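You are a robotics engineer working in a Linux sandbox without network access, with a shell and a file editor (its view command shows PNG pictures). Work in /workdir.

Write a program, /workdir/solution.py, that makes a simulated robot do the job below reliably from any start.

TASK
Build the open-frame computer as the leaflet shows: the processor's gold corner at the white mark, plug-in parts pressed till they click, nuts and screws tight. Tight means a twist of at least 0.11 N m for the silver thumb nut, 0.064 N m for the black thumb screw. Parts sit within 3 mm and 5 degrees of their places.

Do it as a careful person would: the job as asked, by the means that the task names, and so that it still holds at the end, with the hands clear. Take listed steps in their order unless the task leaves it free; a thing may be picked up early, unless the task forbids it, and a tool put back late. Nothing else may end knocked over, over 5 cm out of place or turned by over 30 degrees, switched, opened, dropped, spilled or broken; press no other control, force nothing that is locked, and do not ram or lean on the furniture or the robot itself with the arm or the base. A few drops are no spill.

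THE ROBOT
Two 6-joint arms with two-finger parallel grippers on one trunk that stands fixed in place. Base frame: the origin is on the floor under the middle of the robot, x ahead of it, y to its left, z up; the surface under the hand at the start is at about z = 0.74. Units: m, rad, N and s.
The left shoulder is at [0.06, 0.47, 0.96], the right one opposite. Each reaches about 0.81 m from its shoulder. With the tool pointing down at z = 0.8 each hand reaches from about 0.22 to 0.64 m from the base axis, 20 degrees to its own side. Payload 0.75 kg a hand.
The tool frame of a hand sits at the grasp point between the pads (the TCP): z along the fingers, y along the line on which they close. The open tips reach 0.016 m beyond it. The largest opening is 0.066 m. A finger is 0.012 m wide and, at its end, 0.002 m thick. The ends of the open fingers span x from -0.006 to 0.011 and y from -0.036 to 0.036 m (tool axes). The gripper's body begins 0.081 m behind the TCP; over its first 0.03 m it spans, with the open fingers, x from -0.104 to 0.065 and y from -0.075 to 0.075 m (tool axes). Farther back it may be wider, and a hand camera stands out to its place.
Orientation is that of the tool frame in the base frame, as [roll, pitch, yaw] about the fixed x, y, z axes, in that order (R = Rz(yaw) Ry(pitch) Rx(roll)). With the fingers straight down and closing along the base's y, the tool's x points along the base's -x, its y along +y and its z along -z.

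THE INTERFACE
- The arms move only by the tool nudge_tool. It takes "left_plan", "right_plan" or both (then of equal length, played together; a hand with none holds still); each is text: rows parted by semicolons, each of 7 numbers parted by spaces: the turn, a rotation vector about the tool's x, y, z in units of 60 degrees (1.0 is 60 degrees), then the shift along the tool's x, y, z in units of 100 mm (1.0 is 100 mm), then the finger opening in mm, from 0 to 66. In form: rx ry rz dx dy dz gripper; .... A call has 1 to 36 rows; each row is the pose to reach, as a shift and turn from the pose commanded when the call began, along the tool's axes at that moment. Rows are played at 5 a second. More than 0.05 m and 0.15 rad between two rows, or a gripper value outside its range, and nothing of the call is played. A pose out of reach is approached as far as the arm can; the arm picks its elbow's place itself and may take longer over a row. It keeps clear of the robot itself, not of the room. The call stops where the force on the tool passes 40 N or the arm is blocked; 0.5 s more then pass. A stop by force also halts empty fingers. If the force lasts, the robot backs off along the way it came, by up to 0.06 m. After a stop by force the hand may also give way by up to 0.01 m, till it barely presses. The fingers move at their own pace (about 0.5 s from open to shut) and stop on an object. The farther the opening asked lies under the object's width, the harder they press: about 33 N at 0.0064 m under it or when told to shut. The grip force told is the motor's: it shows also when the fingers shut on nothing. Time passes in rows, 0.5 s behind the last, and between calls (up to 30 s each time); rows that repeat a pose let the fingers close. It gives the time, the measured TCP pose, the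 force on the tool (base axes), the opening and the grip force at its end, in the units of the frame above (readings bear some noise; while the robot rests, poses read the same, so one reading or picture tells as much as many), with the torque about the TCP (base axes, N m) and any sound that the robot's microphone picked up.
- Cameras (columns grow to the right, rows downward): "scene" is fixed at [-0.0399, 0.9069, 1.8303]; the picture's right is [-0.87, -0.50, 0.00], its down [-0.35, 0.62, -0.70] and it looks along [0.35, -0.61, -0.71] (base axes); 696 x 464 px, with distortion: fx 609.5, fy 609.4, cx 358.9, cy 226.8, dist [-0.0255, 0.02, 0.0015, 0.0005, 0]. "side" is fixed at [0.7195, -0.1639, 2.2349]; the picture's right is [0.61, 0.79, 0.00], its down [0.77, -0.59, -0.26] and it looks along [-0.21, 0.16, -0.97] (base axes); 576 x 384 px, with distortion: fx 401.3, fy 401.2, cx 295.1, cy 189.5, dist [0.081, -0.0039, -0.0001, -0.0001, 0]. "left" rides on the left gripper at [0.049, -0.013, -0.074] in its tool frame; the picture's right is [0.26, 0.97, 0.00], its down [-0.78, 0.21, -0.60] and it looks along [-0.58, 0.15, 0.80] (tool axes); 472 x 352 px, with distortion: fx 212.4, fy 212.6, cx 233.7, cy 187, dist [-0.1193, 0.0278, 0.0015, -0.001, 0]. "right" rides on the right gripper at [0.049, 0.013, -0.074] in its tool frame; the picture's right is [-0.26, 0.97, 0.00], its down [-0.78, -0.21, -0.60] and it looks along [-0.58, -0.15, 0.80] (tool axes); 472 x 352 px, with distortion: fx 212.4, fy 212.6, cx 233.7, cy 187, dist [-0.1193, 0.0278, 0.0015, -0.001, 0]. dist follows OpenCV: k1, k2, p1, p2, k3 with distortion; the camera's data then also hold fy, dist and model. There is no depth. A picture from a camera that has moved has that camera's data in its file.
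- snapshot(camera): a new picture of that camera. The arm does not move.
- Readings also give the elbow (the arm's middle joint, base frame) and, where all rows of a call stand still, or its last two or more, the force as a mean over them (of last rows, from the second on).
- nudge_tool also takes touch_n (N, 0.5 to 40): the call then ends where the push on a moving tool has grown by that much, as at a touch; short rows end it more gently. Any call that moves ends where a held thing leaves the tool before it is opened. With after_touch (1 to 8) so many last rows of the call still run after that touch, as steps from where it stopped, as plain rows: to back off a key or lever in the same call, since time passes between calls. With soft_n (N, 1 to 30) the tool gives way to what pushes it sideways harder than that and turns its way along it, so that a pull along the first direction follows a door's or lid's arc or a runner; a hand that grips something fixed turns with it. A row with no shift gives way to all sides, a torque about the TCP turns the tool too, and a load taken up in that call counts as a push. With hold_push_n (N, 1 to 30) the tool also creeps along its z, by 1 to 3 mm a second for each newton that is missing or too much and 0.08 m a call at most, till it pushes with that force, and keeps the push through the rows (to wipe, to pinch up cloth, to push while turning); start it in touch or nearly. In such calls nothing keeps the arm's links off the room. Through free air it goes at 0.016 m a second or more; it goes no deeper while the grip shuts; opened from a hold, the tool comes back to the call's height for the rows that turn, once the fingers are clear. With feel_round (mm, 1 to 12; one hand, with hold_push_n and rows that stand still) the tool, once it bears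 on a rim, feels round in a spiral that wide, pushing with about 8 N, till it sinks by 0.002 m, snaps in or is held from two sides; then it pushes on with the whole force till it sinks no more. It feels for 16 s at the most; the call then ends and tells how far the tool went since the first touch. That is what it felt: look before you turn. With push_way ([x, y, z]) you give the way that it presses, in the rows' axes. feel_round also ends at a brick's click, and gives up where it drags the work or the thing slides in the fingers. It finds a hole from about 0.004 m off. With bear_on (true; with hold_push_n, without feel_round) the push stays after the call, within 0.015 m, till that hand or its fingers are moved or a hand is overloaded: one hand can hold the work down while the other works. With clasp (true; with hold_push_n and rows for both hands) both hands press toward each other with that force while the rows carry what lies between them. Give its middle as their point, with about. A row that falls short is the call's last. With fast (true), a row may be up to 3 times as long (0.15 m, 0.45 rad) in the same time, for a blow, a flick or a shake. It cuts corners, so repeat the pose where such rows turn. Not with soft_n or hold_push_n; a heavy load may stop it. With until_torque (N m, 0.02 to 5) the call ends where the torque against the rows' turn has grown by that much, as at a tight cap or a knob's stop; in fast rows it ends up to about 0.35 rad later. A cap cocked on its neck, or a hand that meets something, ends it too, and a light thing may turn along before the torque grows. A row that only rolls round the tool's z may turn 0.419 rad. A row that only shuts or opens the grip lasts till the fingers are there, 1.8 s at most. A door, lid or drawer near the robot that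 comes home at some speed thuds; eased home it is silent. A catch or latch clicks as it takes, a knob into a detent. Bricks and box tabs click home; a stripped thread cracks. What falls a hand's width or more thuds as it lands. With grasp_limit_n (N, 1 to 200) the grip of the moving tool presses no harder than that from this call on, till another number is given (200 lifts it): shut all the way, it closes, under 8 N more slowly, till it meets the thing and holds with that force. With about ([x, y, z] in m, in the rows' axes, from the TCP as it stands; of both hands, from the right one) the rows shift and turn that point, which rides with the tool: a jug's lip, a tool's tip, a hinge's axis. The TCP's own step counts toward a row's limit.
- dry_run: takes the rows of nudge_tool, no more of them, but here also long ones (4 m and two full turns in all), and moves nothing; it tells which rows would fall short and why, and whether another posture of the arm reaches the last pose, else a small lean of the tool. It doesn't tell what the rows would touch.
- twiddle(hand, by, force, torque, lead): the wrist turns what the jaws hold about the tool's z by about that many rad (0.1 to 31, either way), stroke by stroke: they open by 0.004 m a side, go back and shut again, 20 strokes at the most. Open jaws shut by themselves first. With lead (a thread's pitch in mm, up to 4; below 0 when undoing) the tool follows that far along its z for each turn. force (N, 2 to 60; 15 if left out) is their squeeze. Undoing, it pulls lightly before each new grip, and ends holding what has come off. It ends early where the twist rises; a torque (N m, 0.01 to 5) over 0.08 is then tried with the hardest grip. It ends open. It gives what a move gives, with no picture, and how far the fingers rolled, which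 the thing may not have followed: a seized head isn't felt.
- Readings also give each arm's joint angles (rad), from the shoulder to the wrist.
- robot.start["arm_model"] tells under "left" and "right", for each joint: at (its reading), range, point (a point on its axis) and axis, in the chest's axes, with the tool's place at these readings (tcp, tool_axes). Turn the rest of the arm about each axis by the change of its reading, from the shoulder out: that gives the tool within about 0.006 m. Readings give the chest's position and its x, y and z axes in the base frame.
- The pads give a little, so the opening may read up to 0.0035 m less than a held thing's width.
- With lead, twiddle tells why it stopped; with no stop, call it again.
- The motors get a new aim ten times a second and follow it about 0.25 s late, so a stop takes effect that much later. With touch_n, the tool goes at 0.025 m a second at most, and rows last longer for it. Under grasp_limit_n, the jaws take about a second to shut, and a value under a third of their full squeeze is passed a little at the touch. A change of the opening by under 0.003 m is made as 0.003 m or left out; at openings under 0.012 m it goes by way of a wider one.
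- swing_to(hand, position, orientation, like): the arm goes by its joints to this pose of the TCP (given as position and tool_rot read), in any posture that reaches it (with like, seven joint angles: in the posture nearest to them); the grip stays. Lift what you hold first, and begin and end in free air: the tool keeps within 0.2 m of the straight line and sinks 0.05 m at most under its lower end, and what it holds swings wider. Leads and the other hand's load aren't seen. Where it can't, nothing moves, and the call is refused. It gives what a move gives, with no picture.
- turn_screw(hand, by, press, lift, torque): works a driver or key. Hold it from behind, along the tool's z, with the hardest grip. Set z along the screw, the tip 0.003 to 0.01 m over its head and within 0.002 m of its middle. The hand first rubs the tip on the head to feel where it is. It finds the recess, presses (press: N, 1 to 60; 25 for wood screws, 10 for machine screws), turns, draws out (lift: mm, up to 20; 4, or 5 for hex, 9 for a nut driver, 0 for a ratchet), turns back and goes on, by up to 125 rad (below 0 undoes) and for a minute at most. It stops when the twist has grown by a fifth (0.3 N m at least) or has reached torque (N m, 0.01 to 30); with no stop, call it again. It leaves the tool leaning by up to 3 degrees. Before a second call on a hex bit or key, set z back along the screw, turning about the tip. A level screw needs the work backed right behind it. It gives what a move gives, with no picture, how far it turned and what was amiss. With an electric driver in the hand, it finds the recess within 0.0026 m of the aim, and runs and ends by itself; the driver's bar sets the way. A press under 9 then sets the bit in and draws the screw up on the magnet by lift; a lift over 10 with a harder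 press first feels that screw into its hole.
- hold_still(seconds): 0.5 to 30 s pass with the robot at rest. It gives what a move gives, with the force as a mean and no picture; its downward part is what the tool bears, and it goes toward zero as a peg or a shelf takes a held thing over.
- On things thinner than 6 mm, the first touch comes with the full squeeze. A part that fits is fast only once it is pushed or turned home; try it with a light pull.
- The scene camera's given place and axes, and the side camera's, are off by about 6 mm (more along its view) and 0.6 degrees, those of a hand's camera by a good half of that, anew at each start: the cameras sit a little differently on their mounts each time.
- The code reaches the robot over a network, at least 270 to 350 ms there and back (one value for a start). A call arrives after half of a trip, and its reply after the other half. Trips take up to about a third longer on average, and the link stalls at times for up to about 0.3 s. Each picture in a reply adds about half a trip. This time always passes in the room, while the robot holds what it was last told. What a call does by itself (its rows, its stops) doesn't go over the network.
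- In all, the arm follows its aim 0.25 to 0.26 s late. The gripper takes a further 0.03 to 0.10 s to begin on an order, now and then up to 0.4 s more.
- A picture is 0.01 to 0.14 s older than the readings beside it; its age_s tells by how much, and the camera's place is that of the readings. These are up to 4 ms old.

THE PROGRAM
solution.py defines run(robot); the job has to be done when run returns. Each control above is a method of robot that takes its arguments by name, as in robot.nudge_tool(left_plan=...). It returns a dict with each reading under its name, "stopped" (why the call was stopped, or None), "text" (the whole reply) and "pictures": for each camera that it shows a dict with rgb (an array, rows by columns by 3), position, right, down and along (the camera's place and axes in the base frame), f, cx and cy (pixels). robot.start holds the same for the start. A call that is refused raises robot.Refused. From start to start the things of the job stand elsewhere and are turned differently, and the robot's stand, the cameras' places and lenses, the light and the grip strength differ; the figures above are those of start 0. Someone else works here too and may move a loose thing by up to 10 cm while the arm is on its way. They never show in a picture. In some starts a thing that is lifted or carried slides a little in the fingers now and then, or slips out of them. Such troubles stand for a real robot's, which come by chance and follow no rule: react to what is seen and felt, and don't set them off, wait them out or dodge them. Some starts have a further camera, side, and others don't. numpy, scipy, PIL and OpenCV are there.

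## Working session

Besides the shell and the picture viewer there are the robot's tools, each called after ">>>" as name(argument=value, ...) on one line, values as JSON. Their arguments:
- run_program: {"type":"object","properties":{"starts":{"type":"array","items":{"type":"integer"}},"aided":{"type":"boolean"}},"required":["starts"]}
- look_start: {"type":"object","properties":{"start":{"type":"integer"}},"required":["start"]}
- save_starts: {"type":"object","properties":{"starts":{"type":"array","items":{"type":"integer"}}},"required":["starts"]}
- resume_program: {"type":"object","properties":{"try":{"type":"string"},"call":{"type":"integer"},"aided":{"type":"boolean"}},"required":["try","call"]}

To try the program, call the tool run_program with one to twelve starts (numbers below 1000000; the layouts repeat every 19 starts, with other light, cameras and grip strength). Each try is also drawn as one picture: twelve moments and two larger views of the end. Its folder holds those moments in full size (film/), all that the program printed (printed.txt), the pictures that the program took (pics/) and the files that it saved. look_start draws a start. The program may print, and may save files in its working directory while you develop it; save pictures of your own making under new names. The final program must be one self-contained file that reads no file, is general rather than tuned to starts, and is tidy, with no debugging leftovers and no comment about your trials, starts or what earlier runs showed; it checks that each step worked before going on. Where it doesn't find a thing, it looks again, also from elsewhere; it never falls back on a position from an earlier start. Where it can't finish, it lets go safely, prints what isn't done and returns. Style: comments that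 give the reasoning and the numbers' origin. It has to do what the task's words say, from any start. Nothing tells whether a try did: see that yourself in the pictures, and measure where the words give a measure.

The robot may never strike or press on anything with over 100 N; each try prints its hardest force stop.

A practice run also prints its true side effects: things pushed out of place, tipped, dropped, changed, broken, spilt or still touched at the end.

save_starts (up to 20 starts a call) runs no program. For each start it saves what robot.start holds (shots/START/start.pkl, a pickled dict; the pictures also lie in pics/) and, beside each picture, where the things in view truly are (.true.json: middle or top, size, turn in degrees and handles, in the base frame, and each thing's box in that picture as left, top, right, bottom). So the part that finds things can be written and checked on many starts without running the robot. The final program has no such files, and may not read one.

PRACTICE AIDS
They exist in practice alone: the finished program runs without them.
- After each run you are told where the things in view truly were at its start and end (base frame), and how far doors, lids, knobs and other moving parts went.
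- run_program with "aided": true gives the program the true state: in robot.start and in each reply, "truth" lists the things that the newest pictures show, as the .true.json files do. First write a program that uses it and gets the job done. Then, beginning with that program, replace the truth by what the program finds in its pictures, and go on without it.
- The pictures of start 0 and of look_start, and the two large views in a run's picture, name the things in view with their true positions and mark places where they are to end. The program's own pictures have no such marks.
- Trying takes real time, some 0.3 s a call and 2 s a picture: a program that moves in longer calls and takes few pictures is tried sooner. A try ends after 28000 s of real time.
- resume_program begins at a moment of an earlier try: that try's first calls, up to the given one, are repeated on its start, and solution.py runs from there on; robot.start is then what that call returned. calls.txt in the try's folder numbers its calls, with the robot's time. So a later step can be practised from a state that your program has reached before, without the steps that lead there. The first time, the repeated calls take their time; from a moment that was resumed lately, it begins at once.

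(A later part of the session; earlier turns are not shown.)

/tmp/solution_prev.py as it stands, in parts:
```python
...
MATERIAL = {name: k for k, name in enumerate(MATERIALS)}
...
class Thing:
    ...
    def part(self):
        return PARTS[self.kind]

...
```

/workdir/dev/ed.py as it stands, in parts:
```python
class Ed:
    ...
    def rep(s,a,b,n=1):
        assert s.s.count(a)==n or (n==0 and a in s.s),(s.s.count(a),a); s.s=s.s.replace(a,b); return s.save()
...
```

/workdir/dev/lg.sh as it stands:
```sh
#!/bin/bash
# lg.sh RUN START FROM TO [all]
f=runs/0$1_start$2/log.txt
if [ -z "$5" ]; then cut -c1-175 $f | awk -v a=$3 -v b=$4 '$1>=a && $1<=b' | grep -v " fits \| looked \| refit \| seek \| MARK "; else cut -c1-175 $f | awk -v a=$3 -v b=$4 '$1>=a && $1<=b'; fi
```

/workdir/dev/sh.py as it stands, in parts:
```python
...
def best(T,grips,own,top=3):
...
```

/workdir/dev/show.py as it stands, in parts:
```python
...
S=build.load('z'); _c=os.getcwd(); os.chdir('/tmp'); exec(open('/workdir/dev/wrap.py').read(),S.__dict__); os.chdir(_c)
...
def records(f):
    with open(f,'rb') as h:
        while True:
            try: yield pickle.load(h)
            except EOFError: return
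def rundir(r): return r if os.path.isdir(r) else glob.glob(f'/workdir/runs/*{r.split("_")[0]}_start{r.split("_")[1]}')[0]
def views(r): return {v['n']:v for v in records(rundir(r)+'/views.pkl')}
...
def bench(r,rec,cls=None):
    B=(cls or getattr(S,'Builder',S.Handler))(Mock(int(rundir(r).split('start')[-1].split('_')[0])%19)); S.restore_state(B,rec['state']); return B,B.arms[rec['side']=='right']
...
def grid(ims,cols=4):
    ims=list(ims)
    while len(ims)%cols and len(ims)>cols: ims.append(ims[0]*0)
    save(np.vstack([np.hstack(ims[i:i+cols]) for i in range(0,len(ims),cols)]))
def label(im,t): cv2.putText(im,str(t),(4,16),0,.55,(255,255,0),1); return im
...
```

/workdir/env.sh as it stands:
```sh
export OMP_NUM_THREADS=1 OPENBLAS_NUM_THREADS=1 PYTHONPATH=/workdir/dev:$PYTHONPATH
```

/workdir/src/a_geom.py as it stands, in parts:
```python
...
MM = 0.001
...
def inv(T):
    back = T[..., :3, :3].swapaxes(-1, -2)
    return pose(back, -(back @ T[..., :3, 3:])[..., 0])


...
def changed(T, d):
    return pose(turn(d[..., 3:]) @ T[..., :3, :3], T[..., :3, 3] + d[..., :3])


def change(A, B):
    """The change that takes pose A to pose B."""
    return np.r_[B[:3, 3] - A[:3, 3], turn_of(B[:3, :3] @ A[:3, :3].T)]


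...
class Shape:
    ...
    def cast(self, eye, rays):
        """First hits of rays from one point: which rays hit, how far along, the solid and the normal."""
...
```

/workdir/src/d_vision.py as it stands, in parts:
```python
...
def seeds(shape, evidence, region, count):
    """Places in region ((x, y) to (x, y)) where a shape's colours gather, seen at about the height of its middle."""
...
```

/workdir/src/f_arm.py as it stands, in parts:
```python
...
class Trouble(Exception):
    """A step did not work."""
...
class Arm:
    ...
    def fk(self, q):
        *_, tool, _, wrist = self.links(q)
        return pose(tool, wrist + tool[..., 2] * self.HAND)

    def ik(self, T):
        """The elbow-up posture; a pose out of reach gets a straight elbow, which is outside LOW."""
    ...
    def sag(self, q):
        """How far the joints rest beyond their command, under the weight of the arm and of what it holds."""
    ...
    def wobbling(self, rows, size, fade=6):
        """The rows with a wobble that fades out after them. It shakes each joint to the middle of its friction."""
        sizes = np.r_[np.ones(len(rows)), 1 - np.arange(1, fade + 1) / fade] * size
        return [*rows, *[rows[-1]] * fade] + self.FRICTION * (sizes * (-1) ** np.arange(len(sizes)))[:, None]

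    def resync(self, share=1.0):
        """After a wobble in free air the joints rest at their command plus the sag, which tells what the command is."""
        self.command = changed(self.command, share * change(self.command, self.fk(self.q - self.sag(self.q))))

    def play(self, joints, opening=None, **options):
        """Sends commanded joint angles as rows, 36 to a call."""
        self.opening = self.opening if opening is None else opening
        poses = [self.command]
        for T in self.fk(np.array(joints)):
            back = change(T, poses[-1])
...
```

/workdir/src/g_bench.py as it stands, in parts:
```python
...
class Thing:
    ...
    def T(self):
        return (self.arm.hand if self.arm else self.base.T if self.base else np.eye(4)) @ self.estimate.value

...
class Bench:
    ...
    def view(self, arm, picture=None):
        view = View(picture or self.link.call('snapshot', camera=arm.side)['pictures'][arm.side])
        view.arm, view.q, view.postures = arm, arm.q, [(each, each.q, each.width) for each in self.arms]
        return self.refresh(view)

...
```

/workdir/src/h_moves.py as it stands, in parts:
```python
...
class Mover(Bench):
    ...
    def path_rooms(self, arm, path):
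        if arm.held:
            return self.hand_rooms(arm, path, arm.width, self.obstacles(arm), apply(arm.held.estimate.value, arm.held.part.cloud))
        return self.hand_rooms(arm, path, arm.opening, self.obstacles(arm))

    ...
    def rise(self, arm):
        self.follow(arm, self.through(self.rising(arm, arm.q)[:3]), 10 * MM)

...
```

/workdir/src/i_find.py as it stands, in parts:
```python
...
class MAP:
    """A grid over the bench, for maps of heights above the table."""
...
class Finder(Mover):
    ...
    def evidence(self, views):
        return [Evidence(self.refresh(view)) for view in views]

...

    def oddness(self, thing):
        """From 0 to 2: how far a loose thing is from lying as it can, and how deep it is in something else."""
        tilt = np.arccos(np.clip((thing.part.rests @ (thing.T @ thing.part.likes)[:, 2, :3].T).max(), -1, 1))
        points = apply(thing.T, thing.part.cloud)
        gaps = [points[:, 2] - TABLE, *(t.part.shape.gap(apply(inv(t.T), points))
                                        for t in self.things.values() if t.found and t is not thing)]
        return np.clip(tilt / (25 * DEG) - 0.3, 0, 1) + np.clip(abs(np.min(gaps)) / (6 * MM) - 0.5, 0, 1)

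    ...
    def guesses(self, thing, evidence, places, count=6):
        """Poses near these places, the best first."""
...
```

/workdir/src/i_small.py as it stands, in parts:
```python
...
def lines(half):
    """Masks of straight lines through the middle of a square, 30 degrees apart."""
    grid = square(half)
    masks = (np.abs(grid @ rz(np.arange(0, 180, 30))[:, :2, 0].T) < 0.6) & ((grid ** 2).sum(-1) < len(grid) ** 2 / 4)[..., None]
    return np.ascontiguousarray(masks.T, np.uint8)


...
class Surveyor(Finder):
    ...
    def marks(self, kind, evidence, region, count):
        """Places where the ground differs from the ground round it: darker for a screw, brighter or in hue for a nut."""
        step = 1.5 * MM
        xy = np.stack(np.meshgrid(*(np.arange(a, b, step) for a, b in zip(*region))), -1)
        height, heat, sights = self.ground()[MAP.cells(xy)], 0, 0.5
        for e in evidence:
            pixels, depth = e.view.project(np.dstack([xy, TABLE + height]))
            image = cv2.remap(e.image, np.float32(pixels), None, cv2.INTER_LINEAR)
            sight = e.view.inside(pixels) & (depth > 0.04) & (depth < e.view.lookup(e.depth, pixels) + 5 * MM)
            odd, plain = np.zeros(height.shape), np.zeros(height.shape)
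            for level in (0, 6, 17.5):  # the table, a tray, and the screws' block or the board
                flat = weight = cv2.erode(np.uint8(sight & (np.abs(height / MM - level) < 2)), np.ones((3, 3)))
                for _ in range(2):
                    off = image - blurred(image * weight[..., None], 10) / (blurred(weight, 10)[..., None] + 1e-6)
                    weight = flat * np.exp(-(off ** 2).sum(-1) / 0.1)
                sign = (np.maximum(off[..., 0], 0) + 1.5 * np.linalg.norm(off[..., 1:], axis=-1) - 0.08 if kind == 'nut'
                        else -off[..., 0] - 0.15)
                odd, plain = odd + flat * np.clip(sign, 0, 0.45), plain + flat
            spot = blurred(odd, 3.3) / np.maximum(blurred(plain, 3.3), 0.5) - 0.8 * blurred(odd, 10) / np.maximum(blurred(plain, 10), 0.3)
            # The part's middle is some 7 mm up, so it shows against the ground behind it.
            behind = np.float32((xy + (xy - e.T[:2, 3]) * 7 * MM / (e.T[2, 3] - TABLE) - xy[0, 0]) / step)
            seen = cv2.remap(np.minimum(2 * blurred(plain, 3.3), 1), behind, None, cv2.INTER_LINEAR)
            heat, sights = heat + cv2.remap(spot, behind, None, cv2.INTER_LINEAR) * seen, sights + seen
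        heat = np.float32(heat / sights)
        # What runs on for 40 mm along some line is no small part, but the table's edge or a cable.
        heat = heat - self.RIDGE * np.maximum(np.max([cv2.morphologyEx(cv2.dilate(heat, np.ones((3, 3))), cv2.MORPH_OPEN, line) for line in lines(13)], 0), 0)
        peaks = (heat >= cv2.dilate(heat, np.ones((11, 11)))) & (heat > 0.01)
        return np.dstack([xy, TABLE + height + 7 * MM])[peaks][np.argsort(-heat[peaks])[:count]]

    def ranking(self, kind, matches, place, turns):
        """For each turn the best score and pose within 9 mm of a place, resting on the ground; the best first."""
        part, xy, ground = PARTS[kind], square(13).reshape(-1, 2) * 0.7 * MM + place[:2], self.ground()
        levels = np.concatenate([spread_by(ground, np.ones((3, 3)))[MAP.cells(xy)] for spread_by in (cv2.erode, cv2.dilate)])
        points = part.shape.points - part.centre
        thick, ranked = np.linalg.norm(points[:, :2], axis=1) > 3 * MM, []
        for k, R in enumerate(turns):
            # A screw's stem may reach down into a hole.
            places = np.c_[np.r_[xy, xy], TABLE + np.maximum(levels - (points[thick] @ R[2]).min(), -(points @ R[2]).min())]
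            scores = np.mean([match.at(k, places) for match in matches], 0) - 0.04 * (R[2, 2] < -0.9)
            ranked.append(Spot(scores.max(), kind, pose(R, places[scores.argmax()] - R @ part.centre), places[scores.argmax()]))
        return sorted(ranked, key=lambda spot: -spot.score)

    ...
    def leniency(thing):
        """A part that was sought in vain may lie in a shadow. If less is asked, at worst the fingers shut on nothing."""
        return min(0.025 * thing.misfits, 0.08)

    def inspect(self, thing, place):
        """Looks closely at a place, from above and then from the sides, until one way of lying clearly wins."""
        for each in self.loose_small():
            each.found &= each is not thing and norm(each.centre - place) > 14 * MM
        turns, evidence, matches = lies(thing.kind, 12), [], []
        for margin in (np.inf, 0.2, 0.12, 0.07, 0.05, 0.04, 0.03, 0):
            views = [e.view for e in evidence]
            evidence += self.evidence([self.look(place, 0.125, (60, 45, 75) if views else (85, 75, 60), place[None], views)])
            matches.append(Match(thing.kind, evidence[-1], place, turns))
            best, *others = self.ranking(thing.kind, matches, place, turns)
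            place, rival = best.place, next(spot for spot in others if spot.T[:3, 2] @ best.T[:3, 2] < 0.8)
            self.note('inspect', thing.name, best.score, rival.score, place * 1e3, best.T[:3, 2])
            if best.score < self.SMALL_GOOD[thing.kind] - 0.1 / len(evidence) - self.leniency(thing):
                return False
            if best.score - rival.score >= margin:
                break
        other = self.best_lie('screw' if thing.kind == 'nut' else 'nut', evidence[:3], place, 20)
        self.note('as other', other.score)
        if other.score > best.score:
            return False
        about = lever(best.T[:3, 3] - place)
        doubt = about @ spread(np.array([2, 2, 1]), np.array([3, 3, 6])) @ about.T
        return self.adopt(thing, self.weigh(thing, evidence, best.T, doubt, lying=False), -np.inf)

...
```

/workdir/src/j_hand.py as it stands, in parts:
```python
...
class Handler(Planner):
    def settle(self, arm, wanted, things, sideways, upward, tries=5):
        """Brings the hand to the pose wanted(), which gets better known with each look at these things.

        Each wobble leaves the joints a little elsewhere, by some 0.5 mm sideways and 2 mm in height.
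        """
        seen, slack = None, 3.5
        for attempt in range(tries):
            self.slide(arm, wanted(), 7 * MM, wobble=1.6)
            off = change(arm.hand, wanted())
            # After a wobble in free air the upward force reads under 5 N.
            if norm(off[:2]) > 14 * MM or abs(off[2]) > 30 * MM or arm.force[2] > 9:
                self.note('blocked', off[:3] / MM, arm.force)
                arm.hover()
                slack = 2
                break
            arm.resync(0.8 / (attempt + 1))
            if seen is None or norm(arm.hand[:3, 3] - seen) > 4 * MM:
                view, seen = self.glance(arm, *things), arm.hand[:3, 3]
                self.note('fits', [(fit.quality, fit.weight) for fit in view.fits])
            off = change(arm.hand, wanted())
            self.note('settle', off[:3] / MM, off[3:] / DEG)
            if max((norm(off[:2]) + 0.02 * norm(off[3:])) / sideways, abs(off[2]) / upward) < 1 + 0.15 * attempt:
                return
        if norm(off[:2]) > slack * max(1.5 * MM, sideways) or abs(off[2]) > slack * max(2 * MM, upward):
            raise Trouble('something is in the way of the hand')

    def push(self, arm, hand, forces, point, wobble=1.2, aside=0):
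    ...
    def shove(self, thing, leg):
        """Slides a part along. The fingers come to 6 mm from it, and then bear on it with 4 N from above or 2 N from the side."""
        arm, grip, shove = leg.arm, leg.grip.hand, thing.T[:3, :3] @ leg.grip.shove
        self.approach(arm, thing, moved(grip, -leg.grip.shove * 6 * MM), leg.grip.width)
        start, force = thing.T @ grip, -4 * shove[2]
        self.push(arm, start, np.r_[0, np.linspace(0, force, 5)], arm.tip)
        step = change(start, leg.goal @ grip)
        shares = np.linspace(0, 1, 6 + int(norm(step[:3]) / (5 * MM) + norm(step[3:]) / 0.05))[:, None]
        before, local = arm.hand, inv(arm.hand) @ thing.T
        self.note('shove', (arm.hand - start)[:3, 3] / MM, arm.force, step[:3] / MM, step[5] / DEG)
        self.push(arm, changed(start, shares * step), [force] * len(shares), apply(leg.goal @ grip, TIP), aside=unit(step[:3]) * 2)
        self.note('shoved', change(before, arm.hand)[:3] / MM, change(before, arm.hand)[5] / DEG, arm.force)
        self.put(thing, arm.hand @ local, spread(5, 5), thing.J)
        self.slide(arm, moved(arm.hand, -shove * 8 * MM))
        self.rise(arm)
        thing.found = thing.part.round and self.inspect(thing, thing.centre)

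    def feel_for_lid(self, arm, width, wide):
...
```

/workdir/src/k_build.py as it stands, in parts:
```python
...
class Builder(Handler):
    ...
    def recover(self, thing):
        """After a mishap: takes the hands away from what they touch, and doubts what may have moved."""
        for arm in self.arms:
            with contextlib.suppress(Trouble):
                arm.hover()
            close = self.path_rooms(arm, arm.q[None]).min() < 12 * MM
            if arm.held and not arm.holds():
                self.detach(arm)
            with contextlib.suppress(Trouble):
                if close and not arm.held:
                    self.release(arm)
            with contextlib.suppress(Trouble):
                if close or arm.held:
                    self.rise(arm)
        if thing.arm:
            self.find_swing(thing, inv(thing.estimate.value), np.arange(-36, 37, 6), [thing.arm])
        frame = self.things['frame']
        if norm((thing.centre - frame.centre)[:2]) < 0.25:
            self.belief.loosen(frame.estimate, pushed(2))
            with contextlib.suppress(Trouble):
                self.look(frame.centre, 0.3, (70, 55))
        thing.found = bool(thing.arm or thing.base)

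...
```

```bash
cd /workdir/dev; . ../env.sh; python3 - <<'E'
from ed import Ed
e=Ed('i_small.py')
e.rep("""        # What runs on for 40 mm along some line is no small part, but the table's edge or a cable.
        heat = heat - self.RIDGE * np.maximum(np.max([cv2.morphologyEx(cv2.dilate(heat, np.ones((3, 3))), cv2.MORPH_OPEN, line) for line in lines(13)], 0), 0)
""","""        if kind == 'nut':  # What runs on for 40 mm along some line is an edge or a cable.
            heat -= np.max([cv2.morphologyEx(cv2.dilate(heat, np.ones((3, 3))), cv2.MORPH_OPEN, line) for line in lines(13)], 0).clip(0)
""")
e.rep("& (heat > 0.01)\n","& (heat > 0.01) & (xy[..., 0] > self.table_edge())\n")
e.rep("""            if best.score < self.SMALL_GOOD[thing.kind] - 0.1 / len(evidence) - self.leniency(thing):
""","""            if best.score < self.SMALL_GOOD[thing.kind] - 0.1 / len(evidence) - self.leniency(thing) or place[0] < self.table_edge() - 2 * MM:
""")
e.rep("""    def inspect(self, thing, place):
        \"\"\"Looks closely at a place, from above and then from the sides, until one way of lying clearly wins.\"\"\"
""","""    def inspect(self, thing, place, axis=0 * Z):
        \"\"\"Looks closely at a place, from above and then from the sides, until one way of lying clearly wins.

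        A part that has just been put there with this axis gets a head start for that way of lying.
        \"\"\"
""")
e.rep("""            best, *others = self.ranking(thing.kind, matches, place, turns)
""","""            best, *others = self.ranking(thing.kind, matches, place, turns, 0.14 * (turns[:, :, 2] @ axis > 0.85))
""")
e.rep("def ranking(self, kind, matches, place, turns):","def ranking(self, kind, matches, place, turns, bonus=0):")
e.rep("""        for k, R in enumerate(turns):
""","""        for k, (R, extra) in enumerate(zip(turns, bonus - 0.04 * (turns[:, 2, 2] < -0.9))):
""")
e.rep("for match in matches], 0) - 0.04 * (R[2, 2] < -0.9)","for match in matches], 0) + extra")
e=Ed('i_find.py')
e.rep("""    def oddness(self, thing):""","""    def table_edge(self):
        \"\"\"The x of the table's near edge, as far as the floor beyond it looks different.\"\"\"
        return MAP.LOW[0] + MAP.STEP * np.nonzero(self.clutter[:42].mean(1) > 0.08)[0].max(initial=23)

    def oddness(self, thing):""")
e=Ed('j_hand.py')
e.rep("""            self.inspect(thing, thing.centre)
        else:""","""            self.inspect(thing, thing.centre, thing.T[:3, 2])
        else:""")
e.rep("""        seen, slack = None, 3.5
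""","""        seen, slack, drift = None, 3.5, np.eye(4)
""")
e.rep("""            arm.resync(0.8 / (attempt + 1))
""","""            drift = arm.resync(0.8 / (attempt + 1)) @ drift
""")
e.rep("""            raise Trouble('something is in the way of the hand')
""","""            arm.command = inv(drift) @ arm.command  # The hand was not in free air after all.
            raise Trouble('something is in the way of the hand')
""")
e=Ed('f_arm.py')
e.rep("""which tells what the command is.\"\"\"
        self.command = changed(self.command, share * change(self.command, self.fk(self.q - self.sag(self.q))))
""","""which tells what the command is.

        Returns the correction.
        \"\"\"
        before = self.command
        self.command = changed(before, share * change(before, self.fk(self.q - self.sag(self.q))))
        return self.command @ inv(before)
""")
e=Ed('k_build.py')
e.rep("""                if close or arm.held:
                    self.rise(arm)
""","""                if close or arm.held:
                    self.rise(arm)
                if self.path_rooms(arm, arm.q[None]).min() > 12 * MM:
                    arm.play(arm.wobbling([arm.ik(arm.command)], 1.6))
                    arm.resync()
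""")
E
grep -l "not found \[leaflet" ../runs/03[03]_*/log.txt; grep -n "'leaflet'\|'cloth'" -A3 ../src/c_parts.py | cut -c1-220; cat > lf.py <<'E'
from show import *
ims=[]
for r in sys.argv[1:]:
    V={}
    for v in records(rundir(r)+'/views.pkl'):
        if v['state']['clutter'] is not None: break
        if v['side']=='right': V[v['n']]=v
    print(r,list(V))
    ims+=[label(np.ascontiguousarray(V[k]['pic']['rgb'][::-1,::-1][::,::]),f'{r} {k}') for k in sorted(V)[-5:][:4]]
grid([cv2.resize(i,None,fx=.8,fy=.8) for i in ims],4)
E
python3 lf.py 33_194 33_214
```

```text
../runs/033_start194/log.txt
../runs/033_start214/log.txt
211:    'leaflet': Part(LEAFLET), 'cloth': Part(CLOTH, round=True),
212-    'processor': Part(PROCESSOR, 0.03, grips=pinch((0, 0, 3), X, 34.2, beyond=0) + pinch((0, 0, 3), Y, 34.2, beyond=0)),
213-    'socket frame': Part(SOCKET_FRAME, 0.03, grips=pinch((0, 0, 3), X, 54, beyond=4) + pinch((0, 0, 1.4), X, 54, beyond=0, price=1),
214-                         likes=HALF_TURN),
33_194 [0, 9, 10, 12, 14, 16, 18, 21, 23, 25]
33_214 [0, 10, 11, 13, 15, 17, 19, 21, 23, 25]
```

View /tmp/a.png

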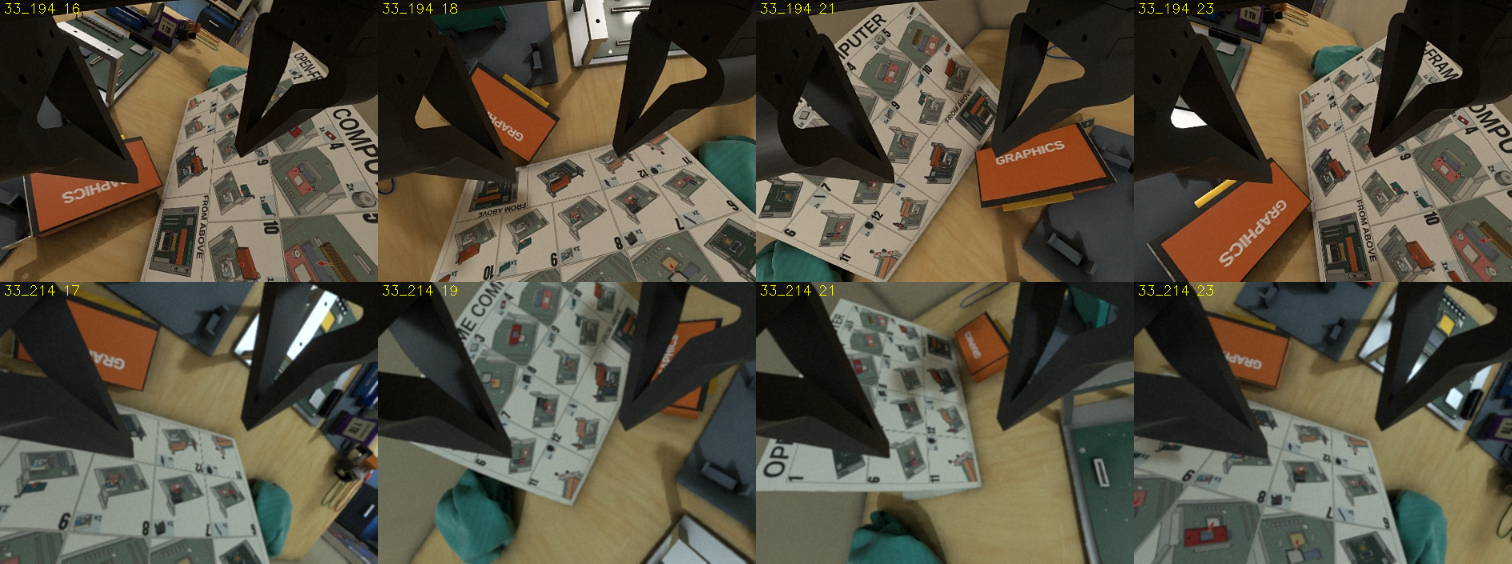

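```bash
cd /workdir/dev; . ../env.sh; cat > lf2.py <<'E'
from show import *
for d in sys.argv[1:]:
    d=rundir(d); V={}
    for v in records(d+'/views.pkl'):
        if v['state']['clutter'] is not None: break
        if v['side']=='right': V[v['n']]=v
    fin=v['state']; ks=sorted(V); ks=[ks[0]]+ks[2:]
    vs=[]
    for k in ks:
        B,arm=bench(d,V[k]); vs.append(B.view(arm,V[k]['pic']))
    B,arm=bench(d,v); th=B.things['leaflet']; was=th.found; T0=th.T; th.found=False
    for w in vs: w.arm=B.arms[1]; w.postures=[(B.arms[a.side=='right'],q,x) for a,q,x in w.postures]
    for m in range(4,(8 if not was else 4)+1):
        if m>len(vs): break
        ev=B.evidence(vs[:m][-4:]); region=((0.6,-0.5),(0.9,0.1))
        gs=B.guesses(th,ev,S.seeds(th.part.shape,ev,region,2),5)
        print(d[-8:],was,m,'frame',B.things['frame'].T[:2,3].round(3),*['%.2f/%.1f@%.0f,%.0f,%.0f'%(g.merit,g.colour,*g.T[:2,3]*1e3,np.degrees(np.arctan2(g.T[1,0],g.T[0,0]))) for g in gs[:3]],flush=True)
E
timeout 250 python3 lf2.py 33_194 33_214 33_195 33_190 33_208 33_200; grep -n "^LEAFLET" -B3 -A4 ../src/c_parts.py
```

```text
start194 False 4 frame [ 0.36 -0.01] 0.79/2.3@700,-192,4 0.76/2.2@706,-195,4 0.29/2.1@714,-275,27
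start194 False 5 frame [ 0.36 -0.01] 0.75/2.2@704,-195,4 0.30/2.4@775,-109,-2 0.28/2.0@690,-256,31
start194 False 6 frame [ 0.36 -0.01] 0.78/2.3@704,-195,4 0.52/2.1@704,-167,4 0.32/2.2@770,-228,25
start194 False 7 frame [ 0.36 -0.01] 0.80/2.2@704,-195,4 0.39/1.4@643,-250,6 0.31/2.3@712,-144,0
start194 False 8 frame [ 0.36 -0.01] 0.79/2.1@704,-196,4 0.44/2.3@702,-153,4 0.28/2.3@770,-334,45
start214 False 4 frame [ 0.35 -0.11] 0.70/1.5@721,-343,12 0.54/1.6@688,-174,12 0.19/1.2@645,-332,43
start214 False 5 frame [ 0.35 -0.11] 0.85/1.8@719,-341,12 0.19/1.2@690,-213,-13 0.16/0.8@631,-309,48
start214 False 6 frame [ 0.35 -0.11] 0.78/1.6@718,-342,12 0.39/1.1@697,-243,12 0.21/1.5@714,-355,-8
start214 False 7 frame [ 0.35 -0.11] 0.34/1.1@710,-303,12 0.22/1.1@707,-244,29 0.15/0.6@680,-379,42
start214 False 8 frame [ 0.35 -0.11] 0.62/1.3@718,-342,12 0.34/1.0@712,-316,12 0.20/1.2@802,-424,46
start195 True 4 frame [ 0.36 -0.11] 0.69/2.3@687,-177,12 0.63/2.2@706,-268,12 0.61/2.3@695,-214,12
start190 True 4 frame [ 0.35 -0.01] 0.63/2.0@731,-125,-1 0.59/2.3@734,-16,-1 0.44/2.4@759,-251,7
start208 True 4 frame [0.31 0.04] 0.88/2.2@611,-234,3 0.29/2.2@660,-244,17 0.27/1.9@627,-151,-28
start200 True 4 frame [ 0.35 -0.01] 0.85/2.3@677,-246,-15 0.84/2.2@677,-247,-15 0.62/2.4@711,-118,-15
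105-DISK = Shape(box('purple', 35, 3.5, (0, 100)) + box('white', 27.6, 3.6, (37.2, 88.5)))
106-
107-# Two bystanders that are tall enough to be in the way: an A3 sheet that leans back by 30 degrees, and a cloth.
108:LEAFLET = Shape(prism('white', [(0, 0), (148, 257), (152, 255), (150, 0)], (-212, 212), axis=1))
109-CLOTH = Shape(rod('teal', (0, 0), 105, (0, 45)) + rod('teal', (0, 0), 105, (45, 90), end_radius=60))
110-
111-# In the base frame: the table, and the beam over its edge that the arms stand on, with their two pedestals.
112-TABLE_TOP = Shape(box('wood', (170, 1050), 800, (700, 740)))
```

```bash
cd /workdir; dev/lg.sh 33 199 45 200 | cut -c1-190 | grep -v "rolled\|  off\| off \|fits\|ring\|settle\|truth" | head -50
```

```text
47 222 marks n1.43@298,-279 s0.53@332,-393 s0.50@276,-332 n0.36@244,-194 s0.29@352,-311 n0.28@214,-354 s0.16@209,-287 n0.00@214,-317
48 229 not found [cooler]
48 229 STEP graphics card
48 229 LEG graphics card right 20.3 False [0.36 0.13 -0.924] [0.352 0.149 -0.924] [0.513 -0.229 0.753] [0.998 0.058 -0.037] True SHOVE
50 264 confirm graphics card 0.48
55 274 shove [-1 -0.6 -5.4] [-1.9 -1.5 -0.9] [-22.5 0.3 0.9] 2.92
56 278 shoved [-18 -0.3 5] 2.32 [13.9 4.1 -3.1]
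63 292 again 0.59/2.35 -0.01/-0.78
63 292 LEG graphics card right 22.8 False [0.168 0.449 -0.878] [0.052 0.034 -0.998] [0.439 -0.543 0.816] [0 -1 0] False 
65 318 confirm graphics card 0.291
75 340 shut 4.2 1.5 33.2
77 345   * nudge_tool stopped in row 9 (right hand): the held thing left the tool; the commanded pose is now the measured one stopped in row 9 (right hand): the held thing lef
77 345 TROUBLE graphics card stopped in row 9 (right hand): the held thing left the tool; the commanded pose is now the measured one
83 355 again -0.09/-1.08
87 364 LEG graphics card right 13.2 False [0.082 0.36 -0.929] [0.052 0.034 -0.998] [0.439 -0.543 0.816] [0 -1 0] False 
89 382 confirm graphics card 0.235
89 382 TROUBLE graphics card the graphics card is not where it was
95 392 again 0.47/2.37 0.03/-0.43
95 392 LEG graphics card right 13.5 False [0.084 0.347 -0.934] [0.05 0.036 -0.998] [0.456 -0.538 0.816] [0 -1 0] False 
97 405 confirm graphics card 0.212
97 405 TROUBLE graphics card the graphics card is not where it was
103 416 again 0.48/2.44 0.04/-0.44
103 416 LEG graphics card right 13.4 False [0.085 0.35 -0.933] [0.059 0.02 -0.998] [0.387 -0.576 0.816] [0 -1 0] False 
105 429 confirm graphics card 0.206
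113 444 shut 1.6 1.5 33.8
116 451 swing 0.20@-57 0.24@-62 0.02@-78 0.13@-44 0.15@-36 0.13@-91
116 451 lifted 2.7 [-110 0 -46.5 -0 -61.9 0]
116 451 LEG graphics card right 6.18 False [0.029 0.262 -0.965] [0.264 -0.809 -0.525] [0.523 -0.479 0.816] [0 -1 0] True 
117 462   * nudge_tool stopped in row 17 (right hand): the held thing left the tool; the commanded pose is now the measured one stopped in row 17 (right hand): the held thing 
117 462 TROUBLE graphics card stopped in row 17 (right hand): the held thing left the tool; the commanded pose is now the measured one
123 473 again -0.20/-1.85
129 488 LEG graphics card right 7.59 False [-0.003 0.044 -0.999] [0.058 0.036 -0.998] [0.48 -0.6 0.816] [0 -1 0] False 
131 515 confirm graphics card 0.404
138 528 shut 2 1.5 33.2
141 534 swing 0.55@-35 0.54@-35 0.53@-35 0.55@-35 0.10@-78 0.48@-26
141 534 lifted 2 [-54.7 0 -24.5 -0 -35.1 0]
141 534 LEG graphics card right 5.69 False [-0.006 0.003 -1] [0.574 0.261 -0.777] [0.448 -0.567 0.816] [0 -1 0] True 
146 559 swing 0.55@17 0.55@17 0.60@17 0.61@17 0.60@17 0.60@17
146 559 tilt 16.8 [29.2 11.7 31.9]
150 565 swing 0.56@-0 0.50@-0 0.56@-0 0.56@-0 0.55@-0 0.50@-0
150 565 tilt 0.336 [-0.1 -3.2 9.2]
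153 572 swing 0.57@0 0.51@0 0.51@0 0.57@0 0.57@0 0.51@-0
153 572 tilt 0.574 [2.7 1.1 2.8]
157 581 confirm graphics card 0.611
157 581 LEG graphics card right 1.91 True [0.358 -0.787 -0.502] [-0.004 0.502 -0.865] [0.446 -0.016 0.759] [0 0.002 1] True 
160 596 confirm graphics card 0.529
166 608 shut 36.7 36.6 32.9
168 610 lifted 36.7 [-0.986 -0.683 0.055 0.517 0.062 -0.254]
173 630 over [-0.3 4.4 37.1] [0.774 -0.374 0.544] [-1.6 -0.8 -4] 36.7
178 638 hover [-0.3 -2.7 13.3] [-0.737 0.246 0.033] [-7.5 -5.4 -4.6] 36.7
```

```bash
cd /workdir; grep "seek\|calibrate" runs/033_start199/log.txt | cut -c1-150 | head -16; grep -h "seek cooler" runs/03[03]_*/log.txt | awk '{print $6}' | sort -n | awk '{printf "%.2f ", $1}'; cd dev; . ../env.sh; python3 show.py 33_199:20,24,28,32 cooler 110
```

```text
3 5 calibrate [0.322 0.322 0.32 0.32 0.18]
10 37 calibrate [0.432 0.43 0.431 0.252 0.431]
17 58 seek graphics card 0 0.585 0.308 0 [0.575 -0.264 0.764] [0.998 0.063 -0.025]
19 74 seek graphics card 1 0.581 0.324 1 [0.576 -0.267 0.765] [0.998 0.059 -0.036]
19 74 seek cooler 0 0.202 0.193 0 [0.427 0.293 0.807] [0.548 0.021 0.837]
21 90 seek cooler 1 0.203 0.156 1 [0.439 0.288 0.79] [0.732 0.077 0.677]
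23 101 seek cooler 2 0.192 0.174 2 [0.454 0.29 0.797] [0.61 0.021 0.792]
25 116 seek cooler 3 0.153 0.133 2 [0.457 0.293 0.804] [0.65 0.333 0.683]
27 127 seek cooler 4 0.16 0.112 0 [0.542 0.379 0.773] [0.915 0.026 -0.403]
29 139 seek cooler 5 0.147 0.137 0 [0.537 0.357 0.781] [0.947 -0.139 -0.29]
31 150 seek cooler 6 0.201 0.193 0 [0.501 0.366 0.789] [0.927 -0.131 -0.353]
33 160 seek cooler 7 0.196 0.154 2 [0.47 0.309 0.79] [0.758 0.007 0.652]
35 173 seek cooler 8 0.178 0.152 1 [0.487 0.384 0.781] [0.887 -0.068 -0.456]
37 184 seek cooler 9 0.19 0.184 2 [0.477 0.336 0.801] [0.731 -0.121 0.672]
39 197 seek cooler 10 0.189 0.183 2 [0.408 0.319 0.779] [-0.987 -0.076 0.138]
85 359 seek graphics card 1 0.476 0.289 0 [0.531 -0.269 0.781] [0.945 0.06 -0.321]
0.15 0.15 0.16 0.17 0.18 0.19 0.19 0.19 0.19 0.20 0.20 0.20 0.20 0.21 0.22 0.23 0.24 0.24 0.27 0.38 0.39 0.39 0.39 0.40 0.40 0.40 0.41 0.41 0.41 0.41 0.42 0.44 0.44 0.45 0.46 0.46 0.48 0.48 0.49 0.51 0.51 0.52 0.53 0.56 0.56 0.57 0.57 0.57 0.57 0.57 0.57 0.58 0.59 0.60 0.60 0.60 0.62 0.62 0.63 0.64 
```

View /tmp/a.png

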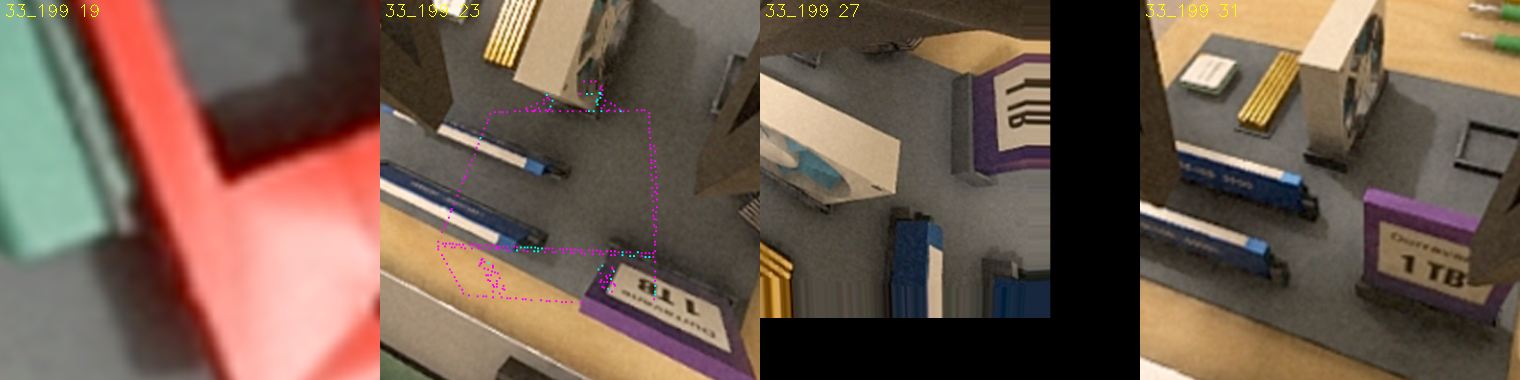

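```bash
cd /workdir; sed -n '/^class Evidence/,$p' src/d_vision.py; cat src/b_mat.py; sed -n '/^class View/,/def project/p' src/d_vision.py; sed -n '/def weigh/,/edges = /p' src/i_find.py
```

```text
class Evidence:
    """For each pixel: how much better (log odds) a material explains it than the known scene does."""
    CELL = 3  # the known scene is drawn this much coarser than the picture

    def __init__(self, view):
        self.view, self.T, self.gains = view, view.T, {}
        self.image = cv2.GaussianBlur(view.image, (0, 0), 0.6)
        # The picture's own spread of colours stands for whatever else may be in it.
        bins = np.clip((self.image - [2.4, -2.4, -2.4]) / [0.2, 0.12, 0.12], 0, 39).astype(int) @ [1600, 40, 1]
        counts = np.bincount(bins[view.valid], minlength=64000).reshape(40, 40, 40) / view.valid.sum()
        for axis in range(3):
            counts = gaussian_filter1d(counts, 1.5, axis)
        self.anything = np.log(counts.ravel() / (0.2 * 0.12 ** 2) + 0.01).astype(np.float32)[bins]

        cells = np.stack(np.meshgrid(*(np.arange(self.CELL // 2, n, self.CELL) for n in view.size)), -1).astype(float)
        depth, thing, material, _ = view.cast(cells, view.scene)
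        self.depth = self.enlarged(cv2.erode(np.minimum(depth, 9).astype(np.float32), np.ones((2, 2))))
        self.depth[~view.valid] = 0
        self.known = self.anything - 2.5 * self.enlarged((thing >= 0).astype(np.float32))
        for m in np.unique(material[thing >= 0]):
            near = self.enlarged(cv2.dilate((material == m).astype(np.uint8), np.ones((3, 3)))) > 0
            self.known[near] = np.maximum(self.known[near], self.likeness(m, self.image[near]))

    def enlarged(self, cells):
        return cv2.resize(cells, tuple(map(int, self.view.size)), interpolation=cv2.INTER_NEAREST)

    @staticmethod
    def likeness(material, colours):
        """Log density of colours on a material. Shade makes it darker, and the darker, the greyer it reads."""
        mean, (bright, hue) = COLOUR[material], SCATTER[material]
        light = colours[..., 0] - mean[0]
        vivid = np.maximum(1 - 12 * np.exp(-colours[..., :1]), 0.2) / (1 - 12 * np.exp(-mean[0]))
        off = (light / np.where(light < 0, 2 * bright, bright)) ** 2
        off += (((colours[..., 1:] - mean[1:] * vivid) / [hue, 1.4 * hue]) ** 2).sum(-1)
        return -3.5 * np.log1p(off / 5) - np.log(33 * bright * hue ** 2)

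    def gain(self, material):
        if material not in self.gains:
            # Metal may mirror what lies round it, so it is never ruled out for looking like its background.
            gain = np.maximum(self.likeness(material, self.image), self.anything - 3.5) - self.known
            self.gains[material] = np.clip(gain, -0.7 if SHINY[material] else -3, 3).astype(np.float32)
        return self.gains[material]

    def at(self, points, materials):
        """The gains at points (..., n, 3) of these materials, the points' depths, and which of them are in sight."""
        p = ((points - self.T[:3, 3]) @ self.T[:3, :3]).astype(np.float32)
        depth = np.maximum(p[..., 2], 0.02)
        u, v = (np.clip(p[..., a] / depth * self.view.f + self.view.middle[a] + 0.5, 0, self.view.size[a] - 1).astype(int)
                for a in (0, 1))
        gains = np.empty_like(depth)
        for m in np.unique(materials):
            gains[..., materials == m] = self.gain(m)[v[..., materials == m], u[..., materials == m]]
        return gains, depth, depth < self.depth[v, u] + 0.012

    def score(self, shape, poses):
        """For each pose: the summed gain over the pixels that the shape covers, and their number."""
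        points, normals, materials, area, ways, visible = shape.samples
        eye = apply(inv(poses), self.T[:3, 3])
        gains, depth, seen = self.at(apply(poses, points), materials)
        facing = np.maximum(eye @ normals.T - (points * normals).sum(1), 0)
        pixels = facing * area * self.view.f ** 2 / depth ** 3 * seen * visible[((eye - shape.centre) @ ways.T).argmax(1)]
        return (gains * pixels).sum(1), pixels.sum(1)


def resting(shape, R, xy, lift):
    """Poses with these turns, the shape's middle over xy and its lowest point this high above the table."""
    middle = R @ shape.centre
    return pose(R, np.c_[xy - middle[:, :2], TABLE + lift - (R[:, 2] @ shape.outline.T).min(1)])


def apart(part, poses, T):
    """How far (in its radii) a part in each of these poses is from pose T, given its symmetry."""
    shape = part.shape
    marks = shape.centre + shape.radius * (np.array([Z, -Z]) if part.round else np.vstack([np.eye(3), -np.eye(3)]))
    gaps = apply(poses, marks)[..., None, :, :] - apply(T @ part.likes, marks)
    return np.linalg.norm(gaps, axis=-1).max(-1).min(-1) / shape.radius


def distinct(part, poses, count):
    """The first few poses that differ clearly from those before them."""
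    kept, free = [], np.ones(len(poses), bool)
    while free.any() and len(kept) < count:
        kept.append(free.argmax())
        free &= apart(part, poses, poses[kept[-1]]) > 0.45
    return kept


def seeds(shape, evidence, region, count):
    """Places in region ((x, y) to (x, y)) where a shape's colours gather, seen at about the height of its middle."""
    step = max(2 * MM, shape.radius / 12)
    grid = np.stack(np.meshgrid(*(np.arange(a, b, step) for a, b in zip(*region))), -1)
    points = np.insert(grid, 2, TABLE + 4 * MM + (shape.high.max(0) - shape.low.min(0)).min() / 2, axis=2)[..., None, :]
    materials = np.unique(shape.samples[2])
    heat, sights = 0, 1
    for e in evidence:
        gains, _, seen = e.at(np.repeat(points, len(materials), 2), materials)
        heat, sights = heat + gains.max(2) * seen[..., 0], sights + seen[..., 0]
    # A patch that is much larger than the thing, like the floor beyond the table, is no sign of it.
    heat, size = heat / sights, shape.radius / step
    heat = cv2.GaussianBlur(heat, (0, 0), 0.3 * size) - 0.7 * np.maximum(cv2.GaussianBlur(heat, (0, 0), 1.2 * size), 0)
    peaks = heat >= cv2.dilate(heat, np.ones((int(size) | 1,) * 2))
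    return grid[peaks][np.argsort(-heat[peaks])[:count]]


def search(part, evidence, seed, count, yaws, level=0):
    """The likeliest poses of a part near a seed, with their scores. It may also lie on something that is level high."""
    shape = part.shape

    def merit(poses):
        # Near views count by the area seen, not by their many pixels.
        return sum(e.score(shape, poses)[0] * (norm(poses[0, :3, 3] - e.T[:3, 3]) / e.view.f) ** 2
                   for e in evidence) / (np.pi * shape.radius ** 2)

    turns = np.array([rz(yaw) @ aligning(up, Z) for up in part.rests
                      for yaw in (yaws[:1] if part.round and abs(up[2]) > 0.99 else yaws)])
    R = np.tile(turns, (1 + 500 // len(turns), 1, 1))
    xy = seed + RANDOM.normal(size=(len(R), 2)) * 0.2 * shape.radius
    lift = (RANDOM.uniform(0, 6 * MM, len(R)) + level * (RANDOM.random(len(R)) < 0.6)) * part.loose
    # Each of the best climbs by ever smaller random steps, while the field narrows.
    for size, climbers in ((1, 4), (0.8, 3), (0.6, 2), (0.45, 2), (0.3, 1), (0.2, 1), (0.12, 1), (0, 1)):
        poses = resting(shape, R, xy, lift)
        scores = merit(poses)
        order = np.argsort(-scores)
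        order = order[distinct(part, poses[order], climbers * count)]
        k = np.repeat(order, 90 // (climbers + 2))
        noise = RANDOM.normal(size=(len(k), 6)) * size * (np.diff(k, prepend=-1) == 0)[:, None]
        R = turn(noise[:, :3] * [0.1 * part.loose, 0.1 * part.loose, 0.15]) @ R[k]
        xy = xy[k] + noise[:, 3:5] * 0.15 * shape.radius
        lift = np.clip(lift[k] + noise[:, 5] * 0.1 * shape.radius * part.loose, 0, level + max(8 * MM, 0.1 * shape.radius))
    return [(scores[k], poses[k]) for k in order]
# Materials, as measured in the hands' pictures on faces that look up: log brightness, redness and
# yellowness (see opponent), how much the first and the other two vary, and whether the material
# mirrors its surroundings, in which case an edge on it may go from light to dark either way.
MATERIALS = dict(
    unknown=(4.4, 0.12, 0.35, 0.6, 0.3, 1), hand=(3.4, 0.12, 0.33, 0.35, 0.09, 0), wood=(4.85, 0.23, 0.68, 0.25, 0.07, 0),
    mat=(4.35, -0.06, -0.01, 0.28, 0.06, 0), board=(4.05, -0.28, 0.19, 0.28, 0.11, 0), metal=(4.65, 0.08, 0.27, 0.4, 0.11, 1),
    white=(4.88, 0.06, 0.22, 0.33, 0.07, 0), black=(3.55, 0.08, 0.2, 0.35, 0.09, 0), grey=(4.0, 0.05, 0.17, 0.35, 0.08, 0),
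    gold=(4.3, 0.35, 1.35, 0.4, 0.22, 0), blue=(4.03, -0.09, -0.35, 0.25, 0.1, 0), navy=(3.85, -0.58, -0.82, 0.3, 0.25, 0),
    red=(3.72, 1.5, 1.05, 0.3, 0.28, 0), orange=(4.5, 0.79, 1.22, 0.25, 0.2, 0), teal=(4.45, -0.7, -0.13, 0.3, 0.22, 0),
    purple=(4.05, 0.48, -0.29, 0.25, 0.18, 0), copper=(4.2, 0.7, 1.35, 0.35, 0.22, 0), fins=(4.25, 0.1, 0.27, 0.45, 0.13, 1),
    sky=(4.3, -0.25, -0.1, 0.36, 0.22, 0))
MATERIAL = {name: k for k, name in enumerate(MATERIALS)}
COLOUR, SCATTER, SHINY = np.split(np.array(list(MATERIALS.values()), np.float32), [3, 5], axis=1)
SHINY = SHINY[:, 0] > 0


class View:
    """A picture without its lens distortion. T is the camera's pose, scene the (shape, pose) pairs in it."""

    def __init__(self, picture):
        height, width = picture['rgb'].shape[:2]
        self.f = picture['f']
        # Barrel distortion squeezes the rim, so the straightened picture needs a border.
        border = 48 if picture['dist'][0] < -0.05 else 0
        self.size = np.array([width, height]) + 2 * border
        self.middle = np.array([picture['cx'], picture['cy']]) + border
        raw = np.array([[self.f, 0, picture['cx']], [0, picture['fy'], picture['cy']], [0, 0, 1]])
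        flat = np.array([[self.f, 0, self.middle[0]], [0, self.f, self.middle[1]], [0, 0, 1]])
        u, v = cv2.initUndistortRectifyMap(raw, np.array(picture['dist'], float), None, flat,
                                           tuple(map(int, self.size)), cv2.CV_32FC1)
        self.rgb = cv2.remap(picture['rgb'], u, v, cv2.INTER_CUBIC, borderMode=cv2.BORDER_REPLICATE)
        self.valid = (u > 2) & (v > 2) & (u < width - 3) & (v < height - 3)
        self.image = opponent(self.rgb)
        self.T, self.scene = camera_pose(picture), {}

    def project(self, points):
    def weigh(self, thing, evidence, T, cov, J=None, lying=True):
        """Tries a pose in the views that show most of it. Its merit is mainly the share of edges that fit."""
        before, shape = self.belief.saved(), thing.part.shape
        self.put(thing, T, cov, J)
        seen = np.array([e.score(shape, T[None])[1][0] for e in evidence])
        fits = [self.track(thing, evidence[k].view, 0.1) for k in np.argsort(-seen)[:3] if seen[k] >= min(0.15 * seen.max(), 600)]
        gain, pixels = np.sum([e.score(shape, (e.T @ inv(self.refresh(e.view).T) @ thing.T)[None]) for e in evidence], 0)[:, 0]
        edges = sum(fit.quality * fit.weight for fit in fits) / (sum(fit.weight for fit in fits) + 10)
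```

```bash
cd /workdir/dev; . ../env.sh; cat > col.py <<'E'
from show import *
for d in sorted(glob.glob('/workdir/runs/033_*'))+sorted(glob.glob('/workdir/runs/030_*')):
    V={}
    for v in records(d+'/views.pkl'):
        if v['state']['clutter'] is not None: break
        V[v['n']]=v
    fin=v; row=[]
    for side,idx in (('left',3),('right',3)):
        k=[n for n in sorted(V) if V[n]['side']==side][idx]
        rec=dict(V[k]); B,arm=bench(d,fin); B0,arm0=bench(d,rec); arm=B.arms[side=='right']
        for a,b in zip(B.arms,B0.arms): a.q=b.q
        w=B.view(arm,rec['pic']); cells=np.stack(np.meshgrid(*(np.arange(2,n,5) for n in w.size)),-1).astype(float)
        _,thing,mat,_=w.cast(cells,w.scene); im=w.image[2::5,2::5]; ok=w.valid[2::5,2::5]&(thing>=0)
        for name in ('mat','wood','hand'):
            m=ok&(mat==S.MATERIAL[name]); row.append('%s %5.2f %5.2f %5.2f'%(name[0],*np.median(im[m],0)) if m.sum()>20 else name[0]+' '*18)
    print(d[-3:],' | '.join(row),flush=True)
E
timeout 250 python3 col.py
```

```text
190 m  4.25 -0.05  0.01 | w  5.03  0.22  0.64 | h  3.59  0.12  0.36 | m  4.46 -0.03  0.04 | w  4.88  0.26  0.70 | h  3.66  0.14  0.36
192 m  4.16  0.00  0.09 | w  5.08  0.25  0.69 | h  3.62  0.18  0.44 | m  4.47 -0.03  0.01 | w  4.92  0.25  0.68 | h  3.64  0.15  0.35
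194 m  3.88 -0.04  0.00 | w  4.78  0.22  0.61 | h  3.29  0.13  0.33 | m  4.29 -0.05 -0.04 | w  4.75  0.24  0.63 | h  3.35  0.14  0.32
195 m  4.02  0.02  0.10 | w  4.80  0.27  0.71 | h  3.34  0.19  0.42 | m  4.37  0.00  0.05 | w  4.82  0.29  0.73 | h  3.53  0.18  0.38
197 m  4.11 -0.02  0.06 | w  4.93  0.24  0.66 | h  3.50  0.16  0.39 | m  4.34 -0.04 -0.01 | w  4.76  0.25  0.67 | h  3.58  0.13  0.30
198 m  4.28 -0.04  0.04 | w  5.10  0.22  0.65 | h  3.63  0.13  0.39 | m  4.51 -0.10 -0.07 | w  4.94  0.18  0.59 | h  3.75  0.08  0.24
199 m  4.21  0.10  0.22 | w  5.04  0.35  0.81 | h  3.60  0.28  0.56 | m  4.52 -0.02  0.03 | w  4.94  0.25  0.70 | h  3.77  0.15  0.36
200 m  3.95  0.03  0.15 | w  4.78  0.30  0.78 | h  3.34  0.21  0.48 | m  4.09 -0.07  0.03 | w  4.50  0.22  0.70 | h  3.33  0.11  0.32
203 m  3.97  0.00  0.04 | w  4.73  0.28  0.69 | h  3.35  0.18  0.38 | m  4.31 -0.05 -0.02 | w  4.72  0.24  0.66 | h  3.48  0.13  0.30
206 m  3.96 -0.05  0.03 | w  4.81  0.22  0.65 | h  3.33  0.13  0.37 | m  4.38 -0.12 -0.08 | w  4.83  0.18  0.59 | h  3.67  0.05  0.23
208 m  4.41 -0.03  0.01 | w  5.14  0.23  0.65 | h  3.74  0.15  0.37 | m  4.51  0.02  0.04 | w  4.86  0.31  0.73 | h  3.92  0.17  0.28
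214 m  4.12 -0.06 -0.02 | w  4.77  0.22  0.64 | h  3.42  0.13  0.34 | m  4.37 -0.21 -0.20 | w  4.76  0.09  0.47 | h  3.63 -0.03  0.11
171 m  4.04 -0.03  0.07 | w  4.86  0.23  0.67 | h  3.47  0.16  0.43 | m  4.41 -0.06  0.01 | w  4.81  0.25  0.71 | h  3.63  0.14  0.36
172 m  3.91 -0.08 -0.04 | w  4.80  0.19  0.59 | h  3.39  0.08  0.26 | m  4.32 -0.07 -0.08 | w  4.76  0.24  0.60 | h  3.57  0.11  0.24
173 m  4.19 -0.02  0.04 | w  4.83  0.26  0.72 | h  3.50  0.18  0.42 | m  4.28 -0.04  0.01 | w  4.72  0.27  0.72 | h  3.51  0.13  0.32
176 m  4.22 -0.06 -0.00 | w  4.90  0.22  0.64 | h  3.54  0.13  0.35 | m  4.32 -0.02  0.03 | w  4.76  0.30  0.74 | h  3.55  0.18  0.40
178 m  4.09 -0.04  0.06 | w  4.76  0.25  0.73 | h  3.28  0.17  0.44 | m  4.45 -0.04  0.05 | w  4.83  0.27  0.77 | h  3.74  0.15  0.39
180 m  4.20  0.00  0.11 | w  5.06  0.26  0.72 | h  3.65  0.19  0.46 | m  4.56 -0.02  0.03 | w  4.98  0.27  0.73 | h  3.78  0.16  0.37
181 m  3.98 -0.02  0.04 | w  4.65  0.26  0.71 | h  3.46  0.17  0.40 | m  4.44 -0.03 -0.00 | w  4.84  0.27  0.70 | h  3.74  0.15  0.35
183 m  4.00 -0.09 -0.02 | w  4.74  0.20  0.63 | h  3.39  0.11  0.33 | m  4.39 -0.07 -0.00 | w  4.79  0.23  0.70 | h  3.61  0.11  0.33
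184 m  3.88 -0.02  0.07 | w  4.79  0.25  0.70 | h  3.42  0.16  0.41 | m  4.32 -0.01  0.04 | w  4.72  0.30  0.75 | h  3.66  0.16  0.35
185 m  4.27 -0.01  0.06 | w  4.76  0.27  0.75 | h  3.34  0.19  0.46 | m  4.51 -0.06  0.01 | w  4.96  0.23  0.71 | h  3.82  0.11  0.33
188 m  4.05 -0.07 -0.02 | w  4.80  0.22  0.67 | h  3.50  0.13  0.37 | m  4.44 -0.05 -0.05 | w  4.91  0.24  0.65 | h  3.82  0.11  0.24
189 m  4.17 -0.03  0.11 | w  5.01  0.25  0.76 | h  3.59  0.17  0.48 | m  4.45 -0.04  0.05 | w  4.94  0.25  0.74 | h  3.85  0.13  0.35
```

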